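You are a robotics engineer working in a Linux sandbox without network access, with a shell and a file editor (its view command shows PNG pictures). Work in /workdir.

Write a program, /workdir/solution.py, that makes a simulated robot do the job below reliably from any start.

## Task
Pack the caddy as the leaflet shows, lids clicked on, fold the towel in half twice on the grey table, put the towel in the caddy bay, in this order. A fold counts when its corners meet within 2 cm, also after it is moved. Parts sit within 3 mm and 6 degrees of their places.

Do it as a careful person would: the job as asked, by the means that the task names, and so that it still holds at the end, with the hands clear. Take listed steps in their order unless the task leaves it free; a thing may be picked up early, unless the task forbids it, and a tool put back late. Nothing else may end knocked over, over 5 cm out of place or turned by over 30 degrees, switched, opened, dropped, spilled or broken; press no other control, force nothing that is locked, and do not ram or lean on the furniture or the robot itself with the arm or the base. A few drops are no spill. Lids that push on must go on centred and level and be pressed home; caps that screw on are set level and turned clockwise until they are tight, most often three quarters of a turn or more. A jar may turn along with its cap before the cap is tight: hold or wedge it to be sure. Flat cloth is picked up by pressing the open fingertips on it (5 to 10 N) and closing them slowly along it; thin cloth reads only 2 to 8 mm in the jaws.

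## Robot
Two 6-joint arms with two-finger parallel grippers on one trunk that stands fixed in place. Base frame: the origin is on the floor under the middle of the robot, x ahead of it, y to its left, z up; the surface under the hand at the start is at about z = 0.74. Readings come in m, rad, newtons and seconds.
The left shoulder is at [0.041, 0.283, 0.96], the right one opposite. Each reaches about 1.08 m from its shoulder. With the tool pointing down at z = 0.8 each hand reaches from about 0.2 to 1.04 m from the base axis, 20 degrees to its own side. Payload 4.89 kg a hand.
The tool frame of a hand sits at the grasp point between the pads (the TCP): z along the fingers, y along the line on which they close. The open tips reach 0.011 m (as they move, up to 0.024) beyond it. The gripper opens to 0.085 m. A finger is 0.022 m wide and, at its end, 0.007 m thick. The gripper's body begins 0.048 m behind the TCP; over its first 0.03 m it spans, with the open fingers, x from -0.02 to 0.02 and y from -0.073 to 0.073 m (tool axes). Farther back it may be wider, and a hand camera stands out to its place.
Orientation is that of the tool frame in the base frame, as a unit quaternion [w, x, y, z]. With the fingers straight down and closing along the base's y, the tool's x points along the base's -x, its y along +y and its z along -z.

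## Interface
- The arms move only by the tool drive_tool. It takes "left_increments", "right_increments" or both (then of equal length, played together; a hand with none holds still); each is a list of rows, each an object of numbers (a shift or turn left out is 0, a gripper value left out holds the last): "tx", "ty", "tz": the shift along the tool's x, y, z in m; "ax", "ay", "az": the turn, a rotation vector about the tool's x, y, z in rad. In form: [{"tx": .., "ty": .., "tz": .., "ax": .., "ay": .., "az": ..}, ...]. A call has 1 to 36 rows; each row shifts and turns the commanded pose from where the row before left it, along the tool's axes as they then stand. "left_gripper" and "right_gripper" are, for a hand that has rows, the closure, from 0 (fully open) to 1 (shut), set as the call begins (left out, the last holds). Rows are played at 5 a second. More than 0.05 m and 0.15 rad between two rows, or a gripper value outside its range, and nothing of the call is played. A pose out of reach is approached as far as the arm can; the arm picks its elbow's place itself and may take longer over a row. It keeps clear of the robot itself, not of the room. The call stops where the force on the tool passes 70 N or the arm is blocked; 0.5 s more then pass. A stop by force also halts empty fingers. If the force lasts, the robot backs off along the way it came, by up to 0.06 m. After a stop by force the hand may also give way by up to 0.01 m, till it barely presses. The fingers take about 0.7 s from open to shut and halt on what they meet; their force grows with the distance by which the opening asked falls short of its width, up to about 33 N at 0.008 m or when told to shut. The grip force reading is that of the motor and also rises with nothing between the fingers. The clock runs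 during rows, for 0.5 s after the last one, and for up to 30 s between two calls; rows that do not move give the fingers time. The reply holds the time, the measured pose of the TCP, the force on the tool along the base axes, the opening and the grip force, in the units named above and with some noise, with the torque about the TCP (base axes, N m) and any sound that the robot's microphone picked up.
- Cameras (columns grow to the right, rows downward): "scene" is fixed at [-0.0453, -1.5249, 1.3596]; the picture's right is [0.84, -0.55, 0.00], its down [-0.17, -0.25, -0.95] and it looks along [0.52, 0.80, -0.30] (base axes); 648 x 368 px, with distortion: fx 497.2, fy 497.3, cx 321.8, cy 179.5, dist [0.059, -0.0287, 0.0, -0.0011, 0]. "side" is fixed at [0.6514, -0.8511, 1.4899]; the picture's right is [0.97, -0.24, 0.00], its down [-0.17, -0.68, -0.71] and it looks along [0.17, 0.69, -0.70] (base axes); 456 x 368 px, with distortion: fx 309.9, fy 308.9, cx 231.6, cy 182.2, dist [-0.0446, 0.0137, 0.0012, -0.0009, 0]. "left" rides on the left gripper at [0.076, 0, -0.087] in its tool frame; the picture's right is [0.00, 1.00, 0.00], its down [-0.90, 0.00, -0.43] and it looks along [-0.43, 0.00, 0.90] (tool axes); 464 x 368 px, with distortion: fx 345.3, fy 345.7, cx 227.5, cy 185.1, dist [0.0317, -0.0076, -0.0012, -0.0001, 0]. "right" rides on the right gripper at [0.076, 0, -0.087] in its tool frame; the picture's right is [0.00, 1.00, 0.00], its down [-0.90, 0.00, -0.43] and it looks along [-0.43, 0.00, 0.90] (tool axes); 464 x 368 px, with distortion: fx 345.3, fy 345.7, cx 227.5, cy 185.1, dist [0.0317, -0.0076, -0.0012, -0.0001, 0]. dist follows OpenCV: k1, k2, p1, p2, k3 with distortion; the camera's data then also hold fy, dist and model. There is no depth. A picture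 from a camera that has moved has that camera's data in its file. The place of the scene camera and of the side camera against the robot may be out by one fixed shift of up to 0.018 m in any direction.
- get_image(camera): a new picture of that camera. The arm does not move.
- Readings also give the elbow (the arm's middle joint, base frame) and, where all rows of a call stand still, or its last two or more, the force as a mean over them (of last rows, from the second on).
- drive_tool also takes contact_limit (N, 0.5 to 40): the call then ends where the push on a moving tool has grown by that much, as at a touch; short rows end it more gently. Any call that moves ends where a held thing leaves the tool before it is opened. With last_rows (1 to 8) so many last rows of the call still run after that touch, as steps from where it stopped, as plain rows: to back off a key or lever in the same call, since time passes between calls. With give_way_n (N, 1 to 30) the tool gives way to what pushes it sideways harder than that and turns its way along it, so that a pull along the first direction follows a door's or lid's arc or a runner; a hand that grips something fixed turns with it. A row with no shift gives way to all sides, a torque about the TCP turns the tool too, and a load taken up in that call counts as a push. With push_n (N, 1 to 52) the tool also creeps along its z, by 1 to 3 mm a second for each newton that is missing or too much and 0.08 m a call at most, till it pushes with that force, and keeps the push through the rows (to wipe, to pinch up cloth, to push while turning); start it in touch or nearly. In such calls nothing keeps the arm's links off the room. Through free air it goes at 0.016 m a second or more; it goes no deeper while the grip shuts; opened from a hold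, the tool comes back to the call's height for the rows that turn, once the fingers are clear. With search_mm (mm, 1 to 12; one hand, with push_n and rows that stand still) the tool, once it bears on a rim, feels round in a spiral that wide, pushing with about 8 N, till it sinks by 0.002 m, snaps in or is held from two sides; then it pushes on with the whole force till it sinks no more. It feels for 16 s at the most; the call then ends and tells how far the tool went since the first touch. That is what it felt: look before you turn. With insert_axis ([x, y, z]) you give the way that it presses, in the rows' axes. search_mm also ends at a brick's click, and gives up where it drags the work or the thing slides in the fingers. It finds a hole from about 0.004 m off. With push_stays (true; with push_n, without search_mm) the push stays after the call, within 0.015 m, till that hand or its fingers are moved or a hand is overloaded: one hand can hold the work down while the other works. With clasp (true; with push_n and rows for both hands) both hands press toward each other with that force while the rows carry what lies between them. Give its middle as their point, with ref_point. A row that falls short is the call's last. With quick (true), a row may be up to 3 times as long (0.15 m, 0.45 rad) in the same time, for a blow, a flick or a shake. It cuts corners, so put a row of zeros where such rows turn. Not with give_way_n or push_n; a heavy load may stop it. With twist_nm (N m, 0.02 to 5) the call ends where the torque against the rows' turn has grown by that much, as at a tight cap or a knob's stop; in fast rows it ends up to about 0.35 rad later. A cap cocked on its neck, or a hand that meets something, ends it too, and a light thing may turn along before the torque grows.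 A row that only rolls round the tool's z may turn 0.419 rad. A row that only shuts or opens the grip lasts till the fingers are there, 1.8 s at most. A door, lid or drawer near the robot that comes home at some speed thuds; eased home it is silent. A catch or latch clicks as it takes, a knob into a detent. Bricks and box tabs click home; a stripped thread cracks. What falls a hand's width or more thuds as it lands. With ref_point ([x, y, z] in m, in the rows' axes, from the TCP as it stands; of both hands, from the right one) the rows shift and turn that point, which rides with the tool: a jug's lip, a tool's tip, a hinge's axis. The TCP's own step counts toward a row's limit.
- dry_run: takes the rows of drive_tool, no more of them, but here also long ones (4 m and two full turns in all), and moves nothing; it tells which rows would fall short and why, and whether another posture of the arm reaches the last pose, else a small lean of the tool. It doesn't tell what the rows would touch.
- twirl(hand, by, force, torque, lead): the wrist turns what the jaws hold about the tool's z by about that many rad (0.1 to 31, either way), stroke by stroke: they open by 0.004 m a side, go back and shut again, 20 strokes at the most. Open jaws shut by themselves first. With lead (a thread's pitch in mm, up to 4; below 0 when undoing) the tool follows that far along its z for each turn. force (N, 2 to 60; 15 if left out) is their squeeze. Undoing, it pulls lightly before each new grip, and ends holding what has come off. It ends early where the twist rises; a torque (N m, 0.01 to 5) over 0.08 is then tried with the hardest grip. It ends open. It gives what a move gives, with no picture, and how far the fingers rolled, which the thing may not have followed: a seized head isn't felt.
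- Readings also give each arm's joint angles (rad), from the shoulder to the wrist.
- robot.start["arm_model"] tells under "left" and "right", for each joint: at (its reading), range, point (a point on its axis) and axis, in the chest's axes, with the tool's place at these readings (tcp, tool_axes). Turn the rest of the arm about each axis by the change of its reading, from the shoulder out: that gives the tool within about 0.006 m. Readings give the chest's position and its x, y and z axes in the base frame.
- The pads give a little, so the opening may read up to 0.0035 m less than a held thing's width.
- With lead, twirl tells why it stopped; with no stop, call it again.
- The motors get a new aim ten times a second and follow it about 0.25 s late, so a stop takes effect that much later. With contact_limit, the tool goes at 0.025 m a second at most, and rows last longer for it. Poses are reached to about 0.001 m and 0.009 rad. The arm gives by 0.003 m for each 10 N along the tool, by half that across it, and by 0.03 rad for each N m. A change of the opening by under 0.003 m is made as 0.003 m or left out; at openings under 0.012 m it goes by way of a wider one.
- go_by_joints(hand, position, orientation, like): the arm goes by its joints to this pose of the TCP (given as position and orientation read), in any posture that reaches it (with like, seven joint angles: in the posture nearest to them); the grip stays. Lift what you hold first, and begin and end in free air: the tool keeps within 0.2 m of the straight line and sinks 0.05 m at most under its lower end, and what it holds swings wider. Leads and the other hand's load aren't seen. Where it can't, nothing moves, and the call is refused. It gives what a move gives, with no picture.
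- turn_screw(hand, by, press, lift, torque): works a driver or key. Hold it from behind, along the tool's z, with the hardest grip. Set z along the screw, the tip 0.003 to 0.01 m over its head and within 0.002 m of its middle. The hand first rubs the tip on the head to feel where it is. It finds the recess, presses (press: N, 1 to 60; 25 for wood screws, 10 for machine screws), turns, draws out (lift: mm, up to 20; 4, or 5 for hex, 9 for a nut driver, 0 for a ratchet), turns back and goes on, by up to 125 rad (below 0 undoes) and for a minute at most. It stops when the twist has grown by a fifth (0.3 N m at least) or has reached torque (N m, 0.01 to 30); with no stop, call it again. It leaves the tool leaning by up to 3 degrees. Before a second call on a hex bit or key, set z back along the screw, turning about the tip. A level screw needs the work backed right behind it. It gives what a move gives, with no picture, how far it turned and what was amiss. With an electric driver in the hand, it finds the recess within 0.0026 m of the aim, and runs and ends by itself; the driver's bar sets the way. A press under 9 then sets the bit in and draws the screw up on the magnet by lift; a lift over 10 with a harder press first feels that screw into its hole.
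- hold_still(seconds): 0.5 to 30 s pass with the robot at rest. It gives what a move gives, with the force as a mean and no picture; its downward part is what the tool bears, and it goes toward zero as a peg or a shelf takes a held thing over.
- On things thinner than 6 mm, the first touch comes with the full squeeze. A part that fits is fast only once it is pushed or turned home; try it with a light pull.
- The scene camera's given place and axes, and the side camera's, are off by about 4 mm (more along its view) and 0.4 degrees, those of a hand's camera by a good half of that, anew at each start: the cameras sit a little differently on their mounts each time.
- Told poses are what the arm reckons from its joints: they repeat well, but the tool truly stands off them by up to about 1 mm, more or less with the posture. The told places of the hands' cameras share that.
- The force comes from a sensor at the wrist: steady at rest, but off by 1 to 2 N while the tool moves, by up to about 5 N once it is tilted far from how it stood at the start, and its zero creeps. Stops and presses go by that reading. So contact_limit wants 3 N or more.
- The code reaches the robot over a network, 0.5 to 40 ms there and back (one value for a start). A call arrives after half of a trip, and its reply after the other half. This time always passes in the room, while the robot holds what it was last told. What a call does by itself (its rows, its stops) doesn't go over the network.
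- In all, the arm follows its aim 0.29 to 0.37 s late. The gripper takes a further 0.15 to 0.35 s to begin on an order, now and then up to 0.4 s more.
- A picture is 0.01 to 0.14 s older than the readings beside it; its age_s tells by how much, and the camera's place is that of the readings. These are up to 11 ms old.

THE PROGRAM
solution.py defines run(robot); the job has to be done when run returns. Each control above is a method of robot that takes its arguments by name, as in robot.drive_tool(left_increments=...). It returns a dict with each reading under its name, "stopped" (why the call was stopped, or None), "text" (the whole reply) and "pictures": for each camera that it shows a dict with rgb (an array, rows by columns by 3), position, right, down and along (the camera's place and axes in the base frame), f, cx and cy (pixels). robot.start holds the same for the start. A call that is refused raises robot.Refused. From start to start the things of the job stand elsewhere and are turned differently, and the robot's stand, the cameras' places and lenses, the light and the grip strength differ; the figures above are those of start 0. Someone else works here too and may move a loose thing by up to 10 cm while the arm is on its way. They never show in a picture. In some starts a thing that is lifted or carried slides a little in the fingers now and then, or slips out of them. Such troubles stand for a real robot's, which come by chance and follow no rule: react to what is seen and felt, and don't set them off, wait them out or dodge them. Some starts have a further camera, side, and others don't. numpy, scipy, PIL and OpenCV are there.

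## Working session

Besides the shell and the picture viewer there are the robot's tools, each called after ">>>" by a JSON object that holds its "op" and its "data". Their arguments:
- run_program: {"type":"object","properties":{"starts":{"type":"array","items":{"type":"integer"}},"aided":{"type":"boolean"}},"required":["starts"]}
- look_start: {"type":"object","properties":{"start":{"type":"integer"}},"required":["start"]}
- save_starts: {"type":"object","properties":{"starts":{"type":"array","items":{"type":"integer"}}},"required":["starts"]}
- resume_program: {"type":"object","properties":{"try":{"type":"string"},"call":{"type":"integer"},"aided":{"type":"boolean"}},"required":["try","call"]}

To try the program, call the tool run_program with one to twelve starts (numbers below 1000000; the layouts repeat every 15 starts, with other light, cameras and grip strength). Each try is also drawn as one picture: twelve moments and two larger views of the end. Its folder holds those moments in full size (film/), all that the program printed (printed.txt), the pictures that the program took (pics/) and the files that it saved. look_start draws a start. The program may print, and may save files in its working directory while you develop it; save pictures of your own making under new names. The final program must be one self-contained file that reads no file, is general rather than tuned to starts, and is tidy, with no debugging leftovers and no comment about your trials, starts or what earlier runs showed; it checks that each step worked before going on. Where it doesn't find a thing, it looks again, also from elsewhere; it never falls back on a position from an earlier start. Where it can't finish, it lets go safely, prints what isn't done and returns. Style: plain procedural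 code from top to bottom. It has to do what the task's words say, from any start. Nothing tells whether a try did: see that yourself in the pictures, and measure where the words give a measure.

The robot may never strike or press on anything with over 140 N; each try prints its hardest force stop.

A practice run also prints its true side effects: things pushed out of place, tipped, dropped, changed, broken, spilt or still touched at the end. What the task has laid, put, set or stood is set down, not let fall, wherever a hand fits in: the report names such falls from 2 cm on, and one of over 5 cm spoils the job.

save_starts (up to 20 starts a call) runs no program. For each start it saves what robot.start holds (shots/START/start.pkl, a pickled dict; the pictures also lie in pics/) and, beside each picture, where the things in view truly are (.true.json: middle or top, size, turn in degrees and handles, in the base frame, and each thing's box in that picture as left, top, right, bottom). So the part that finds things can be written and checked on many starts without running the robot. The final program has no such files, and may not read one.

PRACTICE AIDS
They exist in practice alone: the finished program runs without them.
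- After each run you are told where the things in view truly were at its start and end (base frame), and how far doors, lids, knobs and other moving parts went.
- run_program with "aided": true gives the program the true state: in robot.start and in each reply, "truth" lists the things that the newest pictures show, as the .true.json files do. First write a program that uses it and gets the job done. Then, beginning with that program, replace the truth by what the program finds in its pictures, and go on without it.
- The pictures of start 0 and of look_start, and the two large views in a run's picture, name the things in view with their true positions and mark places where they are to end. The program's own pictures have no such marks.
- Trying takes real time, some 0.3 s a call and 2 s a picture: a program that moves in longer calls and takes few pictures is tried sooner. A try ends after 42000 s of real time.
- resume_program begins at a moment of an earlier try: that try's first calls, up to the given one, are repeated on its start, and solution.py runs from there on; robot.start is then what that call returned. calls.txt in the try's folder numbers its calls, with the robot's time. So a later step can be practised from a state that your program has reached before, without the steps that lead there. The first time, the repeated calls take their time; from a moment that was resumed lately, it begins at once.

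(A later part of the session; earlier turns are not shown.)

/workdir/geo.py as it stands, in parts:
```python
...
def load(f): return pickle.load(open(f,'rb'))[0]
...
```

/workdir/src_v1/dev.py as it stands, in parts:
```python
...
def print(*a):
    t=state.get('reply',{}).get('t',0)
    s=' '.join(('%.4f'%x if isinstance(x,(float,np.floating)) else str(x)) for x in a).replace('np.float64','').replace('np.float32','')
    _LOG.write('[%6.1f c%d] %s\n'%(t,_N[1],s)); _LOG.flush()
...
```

View /workdir/start0/pics/000_side.png

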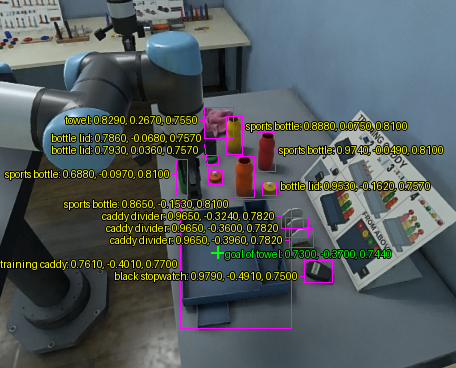

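```bash
cd /workdir; ls runs; cat t_plan.py; cat mont.py pk.py; ls runs/006_start0 | head -80; cat runs/006_start0/log.txt | head -120
```

```text
002_start0
003_start1
003_start11
003_start6
003_start8
005_start0
005_start1
005_start2
005_start3
006_start0
006_start1
006_start10
006_start11
006_start12
006_start3
006_start4
006_start5
006_start6
006_start7
006_start8
006_start9
import pickle,json,time
exec(open('final.py').read()); np.set_printoptions(precision=4,suppress=True,linewidth=200)
from t_vis import lv
import t_vis; state=t_vis.state
state.update(white={},mount={h:np.zeros(6) for h in HANDS})
for n in ('cad0','div0','cad3'):
    v=lv(f'runs/002_start0/{n}.pkl','right')[0]; print(n,find_rack(v), np.array(find_dividers(v,np.array([0.96,-0.363,0.03]))).round(4).tolist())
for s in (1,6,8,11): state['white']={}; print(find_rack(lv(f'runs/003_start{s}/surveyR.pkl','right')[0]), len(find_towel(lv(f'runs/003_start{s}/surveyL.pkl','left')[0],0.015)))
for s in range(15):
    T=json.load(open(f'shots/{s}/pics/000_scene.true.json'))['things']; g=lambda n:[x for x in T if x['name']==n]
    b=g('caddy bay')[0]; state.update(caddy=np.array([*b['top'][:2],np.radians(b['yaw']+90)]),rack=np.array([*g('caddy divider')[1]['centre'][:2],0]),stowed=set(),towel=[],loose={})
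    for k,n in(('bottle','sports bottle'),('lid','bottle lid')):
        for c,x in zip(COLOURS,g(n)): state['loose'][k,c]=np.array([*x['centre'][:2],0])
    w=g('black stopwatch')[0]; state['loose']['watch','black']=np.array([*w['centre'][:2],wrapped(np.radians(w['yaw']+90))])
    o='';t0=time.time()
    for k in('bottle','lid','watch'):
        while [t for t in state['loose'] if t[0]==k]:
            p,t=min((plan_grasp(t),t) for t in state['loose'] if t[0]==k); pose,op,_=grasp_for(t,state['loose'][t],p[2],p[3])
            o+=' %s:%s%d/%d%s(%d)'%(k[0],p[1][0],np.degrees(p[2]),round(np.degrees(p[3])),'' if p[4] else '*',1000*clearance(obstacles(t),pose,op)); del state['loose'][t]; state['stowed'].add(t)
    print(s,o,'%.1f'%(time.time()-t0))
import sys, cv2, numpy as np
def mont(ims, out, cols=3, scale=1.0, labels=None):
    ims=[cv2.imread(i) if isinstance(i,str) else i for i in ims]
    ims=[cv2.resize(i,None,fx=scale,fy=scale,interpolation=cv2.INTER_CUBIC if scale>1 else cv2.INTER_AREA) for i in ims]
    ims=[cv2.cvtColor(i,cv2.COLOR_GRAY2BGR) if i.ndim==2 else i for i in ims]
    h=max(i.shape[0] for i in ims); w=max(i.shape[1] for i in ims)
    rows=(len(ims)+cols-1)//cols
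    M=np.zeros((rows*h,cols*w,3),np.uint8)
    for k,i in enumerate(ims):
        i=i.copy()
        if labels: cv2.putText(i,str(labels[k]),(4,14),cv2.FONT_HERSHEY_SIMPLEX,0.5,(0,255,255),1,cv2.LINE_AA)
        M[k//cols*h:k//cols*h+i.shape[0],k%cols*w:k%cols*w+i.shape[1]]=i
    cv2.imwrite(out,M)
if __name__=='__main__':
    f=sys.argv[4:]
    mont(f,sys.argv[1],int(sys.argv[2]),float(sys.argv[3]),[ '/'.join(x.split('/')[-3::2]) for x in f])
import sys,pickle,cv2
from mont import mont
f=sys.argv[4:]
mont([pickle.load(open(x,'rb'))[0]['rgb'][:,:,::-1] for x in f],sys.argv[1],int(sys.argv[2]),float(sys.argv[3]),[x.split('/')[-1] for x in f])
003_right_search_for.pkl
005_right_calibrate.pkl
007_right_calibrate.pkl
009_right_calibrate.pkl
011_right_calibrate.pkl
013_right_calibrate.pkl
015_right_search_for.pkl
017_right_search_for.pkl
019_right_pick_divider.pkl
021_right_pick_divider.pkl
030_right_hover_at.pkl
041_right_pick_divider.pkl
043_right_pick_divider.pkl
052_right_hover_at.pkl
063_right_pick_divider.pkl
065_right_pick_divider.pkl
074_right_hover_at.pkl
081_left_locate.pkl
083_right_locate.pkl
085_right_pick.pkl
094_right_hover_at.pkl
096_right_hover_at.pkl
100_right_stow_bottle.pkl
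101_left_locate.pkl
103_right_locate.pkl
105_right_pick.pkl
111_right_hover_at.pkl
115_right_stow_bottle.pkl
116_left_locate.pkl
118_right_locate.pkl
120_right_pick.pkl
129_right_hover_at.pkl
133_right_stow_bottle.pkl
134_left_locate.pkl
136_right_locate.pkl
138_right_pick.pkl
145_right_hover_at.pkl
147_right_search_for.pkl
149_right_search_for.pkl
151_right_search_for.pkl
153_right_search_for.pkl
155_right_search_for.pkl
157_right_search_for.pkl
159_right_search_for.pkl
162_left_locate.pkl
164_right_locate.pkl
166_right_locate.pkl
168_right_locate.pkl
170_right_locate.pkl
172_right_locate.pkl
174_left_locate.pkl
176_right_locate.pkl
178_right_pick.pkl
187_right_hover_at.pkl
199_right_click_lid.pkl
200_left_locate.pkl
202_right_locate.pkl
204_right_pick.pkl
213_right_hover_at.pkl
222_right_click_lid.pkl
223_left_locate.pkl
225_right_locate.pkl
227_right_pick.pkl
236_right_hover_at.pkl
238_right_search_for.pkl
240_right_hover_at.pkl
242_right_search_for.pkl
244_right_hover_at.pkl
246_right_search_for.pkl
249_left_locate.pkl
251_right_locate.pkl
253_right_locate.pkl
255_right_locate.pkl
257_right_pick.pkl
267_right_pick.pkl
273_right_hover_at.pkl
282_right_click_lid.pkl
283_left_locate.pkl
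285_right_locate.pkl
287_right_locate.pkl
[   3.4 c3] find_caddy -> [ 0.7312 -0.3714 -0.11  ]
[  19.6 c13] calibrated [ 0.7303 -0.3694 -0.1112] [ 0.0957 -2.2495 -2.9695  4.3943 -2.0869 -1.1701]
[  21.4 c15] find_rack -> [ 0.964 -0.358  0.   ]
[  22.8 c17] read_leaflet -> ['red', 'yellow', 'green', 'orange']
[  26.8 c19] find_dividers -> [array([ 0.9652, -0.3965, -0.0124]), array([ 0.9657, -0.3605, -0.0027]), array([ 0.9655, -0.3245, -0.0089])]
[  42.5 c30] track [ 0.7309 -0.3694 -0.1147] 0.9683 0.0008
[  42.5 c30] slot [((0.0003999999999999924), (19.022312)), ((9.999999999999246e-05), (55.80696))]
[  49.0 c35] divider at (0.0028, 0) [ 2.4649 -0.4999 56.0387] [0.7 1.5 0.9] [-0.2   0.04 -0.04]
[  59.5 c36]    ! wait<insert_divider ['the right tool went since the first touch: [-0.0044, 0.001, -0.0559]', 'stopped in row 1 (right hand): it sank and bears again, or is held from two sides; the commanded pose is now the measured one']
[  59.5 c36] divider at (0.0028, 0) [-1.7351  0.6001 -0.2613] [0.6 1.  2. ] [-0.04  0.   -0.01]
[  60.9 c37] divider left -0.0003 [0.2 0.7 1.4]
[  67.1 c41] find_dividers -> [array([ 0.9655, -0.3604, -0.0051]), array([ 0.9654, -0.3244, -0.009 ])]
[  83.0 c52] track [ 0.7304 -0.3686 -0.1138] 0.9286 0.0010
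[  83.0 c52] slot [((-0.0005000000000000061), (17.71524)), ((-0.0015000000000000044), (51.96216))]
[  89.6 c57] divider at (-0.0025, 0.0012) [-3.1339  1.4227 55.8387] [0.6 0.4 1. ] [-0.08  0.08 -0.01]
[  98.9 c58]    ! wait<insert_divider ['the right tool went since the first touch: [0.0019, -0.0016, -0.0561]', 'stopped in row 1 (right hand): it sank and bears again, or is held from two sides; the commanded pose is now the measured one']
[  98.9 c58] divider at (-0.0025, 0.0012) [-1.0339 -0.1773 -0.1613] [0.5 0.7 1.4] [-0.15  0.1  -0.03]
[ 100.2 c59] divider left -0.0002 [0.7 0.6 1.1]
[ 106.7 c63] find_dividers -> [array([ 0.9658, -0.3244, -0.0072])]
[ 122.1 c74] track [ 0.7302 -0.3694 -0.1121] 0.9344 0.0006
[ 122.1 c74] slot [((-0.0003000000000000064), (16.99992)), ((0.00019999999999999272), (61.468174))]
[ 126.0 c76] divider at (0, -0.0018) [-0.2    -0.9361 50.0387] [ 1.   2.3 -0.2] [ 0.11  0.02 -0.07]
[ 147.0 c77]    ! wait<insert_divider ['the right tool went since the first touch: [-0.0015, -0.0032, -0.0002]']
[ 147.0 c77] divider at (0, -0.0018) [-1.3    -5.1361 -0.5613] [7.7 5.8 7.6] [ 0.01 -0.19 -0.14]
[ 148.1 c78] divider left -0.0007 [ 7.5  6.1 16.1]
[ 159.2 c85] sight share 0.5194
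[ 159.2 c85] sight ('bottle', 'green') -> [ 0.6886 -0.0971  0.    ]
[ 168.6 c91] grip ('bottle', 'green') 0.0388 19.6 [ 0.4 -0.2 -0.3]
[ 169.7 c92] pick ('bottle', 'green') -> ('right', (0.35130874671369894), 0.0, True)
[ 173.6 c94] track [ 0.7302 -0.374  -0.1122] 0.8286 0.0047
[ 175.6 c96] track [ 0.7303 -0.374  -0.1116] 0.8381 0.0002
[ 180.7 c97] bottle left 0.0005 [0.4 0.2 0.9] [0.0004 0.0001]
[ 183.2 c100] bottle off [0.0004 0.0008 0.    ] 0.5446
[ 191.7 c105] sight share 0.4588
[ 191.7 c105] sight ('bottle', 'orange') -> [ 0.8652 -0.1531  0.    ]
[ 197.8 c108] grip ('bottle', 'orange') 0.0396 19.6 [ 0.4 -0.2  0.8]
[ 199.1 c109] pick ('bottle', 'orange') -> ('right', (0.18680269621733475), 0.0, True)
[ 202.8 c111] track [ 0.7308 -0.3747 -0.1113] 0.4795 0.0008
[ 207.9 c112] bottle left -0.0003 [0.6 0.6 0.4] [0.0006 0.0007]
[ 210.3 c115] bottle off [0.0007 0.0011 0.    ] 0.5545
[ 218.9 c120] sight share 0.5094
[ 218.9 c120] sight ('bottle', 'yellow') -> [0.8882 0.0752 0.    ]
[ 228.1 c126] grip ('bottle', 'yellow') 0.0396 18.9 [ 0.4  1.3 -0.4]
[ 229.4 c127] pick ('bottle', 'yellow') -> ('right', (0.4053165949683063), 0.2792526803190927, True)
[ 233.5 c129] track [ 0.7299 -0.3741 -0.1113] 0.3784 0.0011
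[ 238.6 c130] bottle left -0.0002 [0.  0.8 1.2] [ 0.0005 -0.0004]
[ 241.2 c133] bottle off [-0.0007  0.0001  0.    ] 0.5273
[ 248.2 c138] sight share 0.3194
[ 248.2 c138] sight ('bottle', 'red') -> [ 0.9748 -0.0483  0.    ]
[ 255.2 c142] grip ('bottle', 'red') 0.0392 19.0 [-0.1  0.9  3. ]
[ 256.3 c143] pick ('bottle', 'red') -> ('right', (0.2518634230911412), 0.4188790204786391, True)
[ 259.6 c145] track [ 0.7299 -0.3741 -0.1113] 0.0000 0.0000
[ 261.5 c147] find_caddy -> None
[ 263.1 c149] find_caddy -> None
[ 265.5 c151] find_caddy -> None
[ 268.9 c153] find_caddy -> None
[ 271.6 c155] find_caddy -> None
[ 274.0 c157] find_caddy -> None
[ 276.4 c159] find_caddy -> None
[ 276.4 c159] Trying again: can't find the caddy
[ 277.8 c160]    ! wait<set_jaws<release ['heard: thud']
[ 278.7 c161]    ! move<travel ['heard: thud']
[ 296.5 c172] Trying again: can't find a bottle
[ 298.8 c173] GAVE UP stow_next failed
[ 308.4 c178] sight share 0.8308
[ 308.4 c178] sight ('lid', 'red') -> [0.6961 0.0671 0.    ]
[ 317.7 c184] grip ('lid', 'red') 0.0472 31.6 [0.5 0.4 0.2]
[ 318.8 c185] pick ('lid', 'red') -> ('right', (0.5189184111962638), 0.0, True)
[ 322.7 c187] track [ 0.7297 -0.3741 -0.1126] 0.6087 0.0003
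[ 331.5 c192] lid touch -0.0245 [-0.1 -0.3  0.2] []
[ 333.1 c193] lid push 20 -0.0476 [-1.4  0.5 12. ] []
[ 334.9 c194] lid push 35 -0.0493 [-4.2  1.7 33.5] []
[ 336.5 c195] lid push 50 -0.0516 [-1.1  2.7 48.7] []
[ 338.2 c196] lid eased -0.0480 [0.  1.3 5.8] []
[ 339.9 c197]    ! wait<set_jaws<release<click_lid ['heard: thud']
[ 350.1 c204] sight share 0.5846
[ 350.1 c204] sight ('lid', 'green') -> [0.7942 0.0368 0.    ]
[ 359.5 c210] grip ('lid', 'green') 0.0480 32.0 [-0.2 -0.1  0. ]
[ 360.8 c211] pick ('lid', 'green') -> ('right', (0.42307573142509036), 0.0, True)
[ 365.1 c213] track [ 0.7303 -0.3739 -0.114 ] 0.4286 0.0006
[ 369.6 c215] lid touch -0.0111 [ 0.1 -0.3  1.1] []
[ 371.3 c216] lid push 20 -0.0113 [ 0.1 -0.4 19.4] []
[ 373.0 c217] lid push 35 -0.0228 [-1.6 -0.2 27.7] []
[ 374.7 c218] lid push 50 -0.0234 [-3.3  0.6 48.3] []
[ 376.4 c219] lid eased -0.0223 [1.9 0.7 4.3] []
[ 387.6 c227] sight share 0.9375
[ 387.6 c227] sight ('lid', 'orange') -> [ 0.7874 -0.0671  0.    ]
[ 396.1 c233] grip ('lid', 'orange') 0.0484 27.0 [0.2 0.3 0.5]
[ 397.4 c234] pick ('lid', 'orange') -> ('right', (0.31927720309918367), 0.0, True)
[ 401.5 c236] track [ 0.7305 -0.3743 -0.115 ] 0.3143 0.0005
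[ 403.5 c238] find_caddy -> [ 0.7297 -0.3742 -0.1134]
[ 405.7 c240] track [ 0.7309 -0.3743 -0.1152] 0.3000 0.0012
[ 407.7 c242] find_caddy -> [ 0.7301 -0.3742 -0.113 ]
[ 409.9 c244] track [ 0.7303 -0.3743 -0.1145] 0.3143 0.0003
[ 411.9 c246] find_caddy -> [ 0.7301 -0.3741 -0.1125]
[ 411.9 c246] Trying again: the caddy doesn't stay where it was seen
[ 413.3 c247]    ! wait<set_jaws<release ['heard: thud']
[ 428.3 c257] sight share 0.7727
[ 428.3 c257] sight ('lid', 'yellow') -> [ 0.9541 -0.1618  0.    ]
[ 434.4 c260] grip ('lid', 'yellow') 0.0472 32.3 [0.3 0.8 0.1]
[ 435.6 c261] pick ('lid', 'yellow') -> ('right', (0.14851104133631793), 0.13962634015954636, False)
[ 447.2 c267] sight share 0.8485
[ 447.2 c267] sight ('lid', 'yellow') -> [ 0.7816 -0.1394  0.    ]
[ 453.1 c270] grip ('lid', 'yellow') 0.0472 31.9 [0.3 0.4 0.7]
[ 454.4 c271] pick ('lid', 'yellow') -> ('right', (0.23639856600125075), 0.0, True)
[ 457.6 c273] track [ 0.7306 -0.374  -0.1125] 0.4778 0.0005
[ 462.3 c275] lid touch -0.0113 [ 0.1 -0.8  1.6] []
[ 464.0 c276]    ! wait<click_lid ['heard: snap']
[ 464.0 c276] lid push 20 -0.0125 [-1.3 -0.4 18.9] []
[ 465.6 c277] lid push 35 -0.0195 [-2.5  0.6 30.4] []
[ 467.3 c278] lid push 50 -0.0227 [-3.1 -0.7 49.1] []
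[ 469.0 c279] lid eased -0.0223 [ 2.  -0.7  3.6] []
[ 486.5 c291] sight share 0.0000
[ 486.5 c291] sight ('lid', 'orange') -> None
[ 486.5 c291] Trying again: the orange lid isn't where it was seen
[ 503.6 c301] sight share 0.0000
[ 503.6 c301] sight ('lid', 'orange') -> None
[ 503.6 c301] Trying again: the orange lid isn't where it was seen
[ 504.6 c302] GAVE UP stow_next failed
[ 508.5 c304] find_watch -> [ 0.9792 -0.4906  2.461 ]
```

```bash
cd /workdir; python3 - <<'E'
import json
T=json.load(open('shots/0/pics/000_scene.true.json'))
for t in T['things']:
    if 'towel' in t['name'] or 'bay' in t['name']: print(t)
print(T.keys())
for s in range(15):
    T=json.load(open(f'shots/{s}/pics/000_scene.true.json'))['things']
    g=lambda n:[x for x in T if x['name']==n]
    print(s,g('caddy bay')[0]['top'][:2],g('caddy divider')[1]['centre'][1],[[round(v,3) for v in c] for c in g('towel')[0].get('corners',[])])
E
cat src/x2.py; ls runs/003_start1
```

```text
{'name': 'towel', 'centre': [0.829, 0.267, 0.755], 'corners': [[0.763, 0.141, 0.749], [0.929, 0.201, 0.76], [0.903, 0.357, 0.743], [0.671, 0.371, 0.743]], 'top_z': 0.796, 'own_corners': [[0.889, 0.351, 0.743], [0.908, 0.199, 0.743], [0.805, 0.199, 0.796], [0.671, 0.371, 0.743]], 'lies_open': 0.42, 'box': [216, 162, 290, 188]}
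{'name': 'caddy bay', 'top': [0.73, -0.37, 0.744], 'size': [0.264, 0.182], 'yaw': -96.0}
dict_keys(['time_s', 'things'])
0 [0.73, -0.37] -0.36 [[0.763, 0.141, 0.749], [0.929, 0.201, 0.76], [0.903, 0.357, 0.743], [0.671, 0.371, 0.743]]
1 [0.73, -0.416] -0.41 [[0.694, 0.16, 0.76], [0.895, 0.182, 0.764], [0.873, 0.335, 0.746], [0.642, 0.351, 0.743]]
2 [0.737, -0.403] -0.36 [[0.803, 0.141, 0.754], [0.958, 0.209, 0.754], [0.921, 0.364, 0.743], [0.688, 0.36, 0.743]]
3 [0.735, -0.448] -0.41 [[0.764, 0.112, 0.746], [0.92, 0.178, 0.752], [0.888, 0.33, 0.744], [0.65, 0.316, 0.743]]
4 [0.736, -0.449] -0.46 [[0.757, 0.038, 0.755], [0.899, 0.11, 0.752], [0.856, 0.258, 0.744], [0.619, 0.255, 0.743]]
5 [0.741, -0.31] -0.31 [[0.728, 0.206, 0.747], [0.893, 0.285, 0.76], [0.863, 0.45, 0.744], [0.622, 0.431, 0.743]]
6 [0.74, -0.318] -0.31 [[0.755, 0.204, 0.749], [0.906, 0.265, 0.763], [0.876, 0.424, 0.743], [0.639, 0.424, 0.743]]
7 [0.741, -0.36] -0.36 [[0.754, 0.162, 0.746], [0.901, 0.202, 0.763], [0.889, 0.358, 0.743], [0.656, 0.398, 0.743]]
8 [0.726, -0.389] -0.41 [[0.751, 0.091, 0.755], [0.889, 0.156, 0.762], [0.853, 0.314, 0.743], [0.618, 0.298, 0.743]]
9 [0.716, -0.497] -0.46 [[0.734, 0.057, 0.751], [0.887, 0.115, 0.762], [0.855, 0.273, 0.744], [0.622, 0.268, 0.743]]
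10 [0.731, -0.341] -0.31 [[0.785, 0.219, 0.754], [0.924, 0.298, 0.747], [0.848, 0.456, 0.756], [0.61, 0.401, 0.743]]
11 [0.743, -0.307] -0.26 [[0.797, 0.269, 0.76], [0.959, 0.36, 0.764], [0.869, 0.495, 0.749], [0.651, 0.443, 0.743]]
12 [0.724, -0.372] -0.26 [[0.809, 0.19, 0.746], [0.963, 0.261, 0.753], [0.93, 0.416, 0.743], [0.692, 0.411, 0.743]]
13 [0.732, -0.45] -0.46 [[0.774, 0.063, 0.748], [0.926, 0.125, 0.753], [0.894, 0.279, 0.756], [0.656, 0.267, 0.743]]
14 [0.723, -0.309] -0.31 [[0.72, 0.184, 0.743], [0.893, 0.287, 0.768], [0.879, 0.433, 0.744], [0.653, 0.434, 0.743]]
def run(robot):
    S['robot']=robot; S['r']=robot.start; S['truth']=robot.start['truth']
    print('clock',time.time())
    tw=thing('towel')[0]; c=np.array(tw['own_corners'][3]); m=np.array(tw['centre'])
    both([0.70,0.10,1.2],down(),[0.70,-0.45,1.2],down(),still=1)
    snap('left','surveyL'); snap('right','surveyR')
    d=m-c; d[2]=0; d/=np.linalg.norm(d)
    yaw=np.degrees(np.arctan2(d[1],d[0]))+90
    p=c+d*0.035
    R=down(yaw)
    h='left'
    move(h,[p[0],p[1],0.85],R,grip=0.5,still=1); snap(h,'above')
    move(h,[p[0],p[1],0.775],R)
    move(h,[p[0],p[1],0.745],R,contact_limit=4,step=0.003); rep(h,'touch')
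    still(h,4,push_n=7); rep(h,'push'); snap(h,'touch')
    for g in (0.6,0.7,0.8,0.9,1.0):
        still(h,2,grip=g,push_n=7); rep(h,'g%.1f'%g)
    snap(h,'pinched')
    move(h,[p[0],p[1],0.82],R,step=0.02); snap(h,'lift1')
    move(h,[m[0]-0.03,m[1],1.0],R,step=0.03); snap('scene','lift2')
    move(h,[m[0]-0.03,m[1],1.22],R,step=0.03,still=4); snap('scene','lift3'); snap('side','lift3s'); r=snap(h,'lift3h')
    print(robot.get_image(camera='scene')['truth'])
    print('clock',time.time())
above.pkl
calls.txt
film
film.png
lift1.pkl
lift2.pkl
lift3.pkl
lift3h.pkl
lift3s.pkl
pics
pinched.pkl
printed.txt
solution.py
surveyL.pkl
surveyR.pkl
touch.pkl
```

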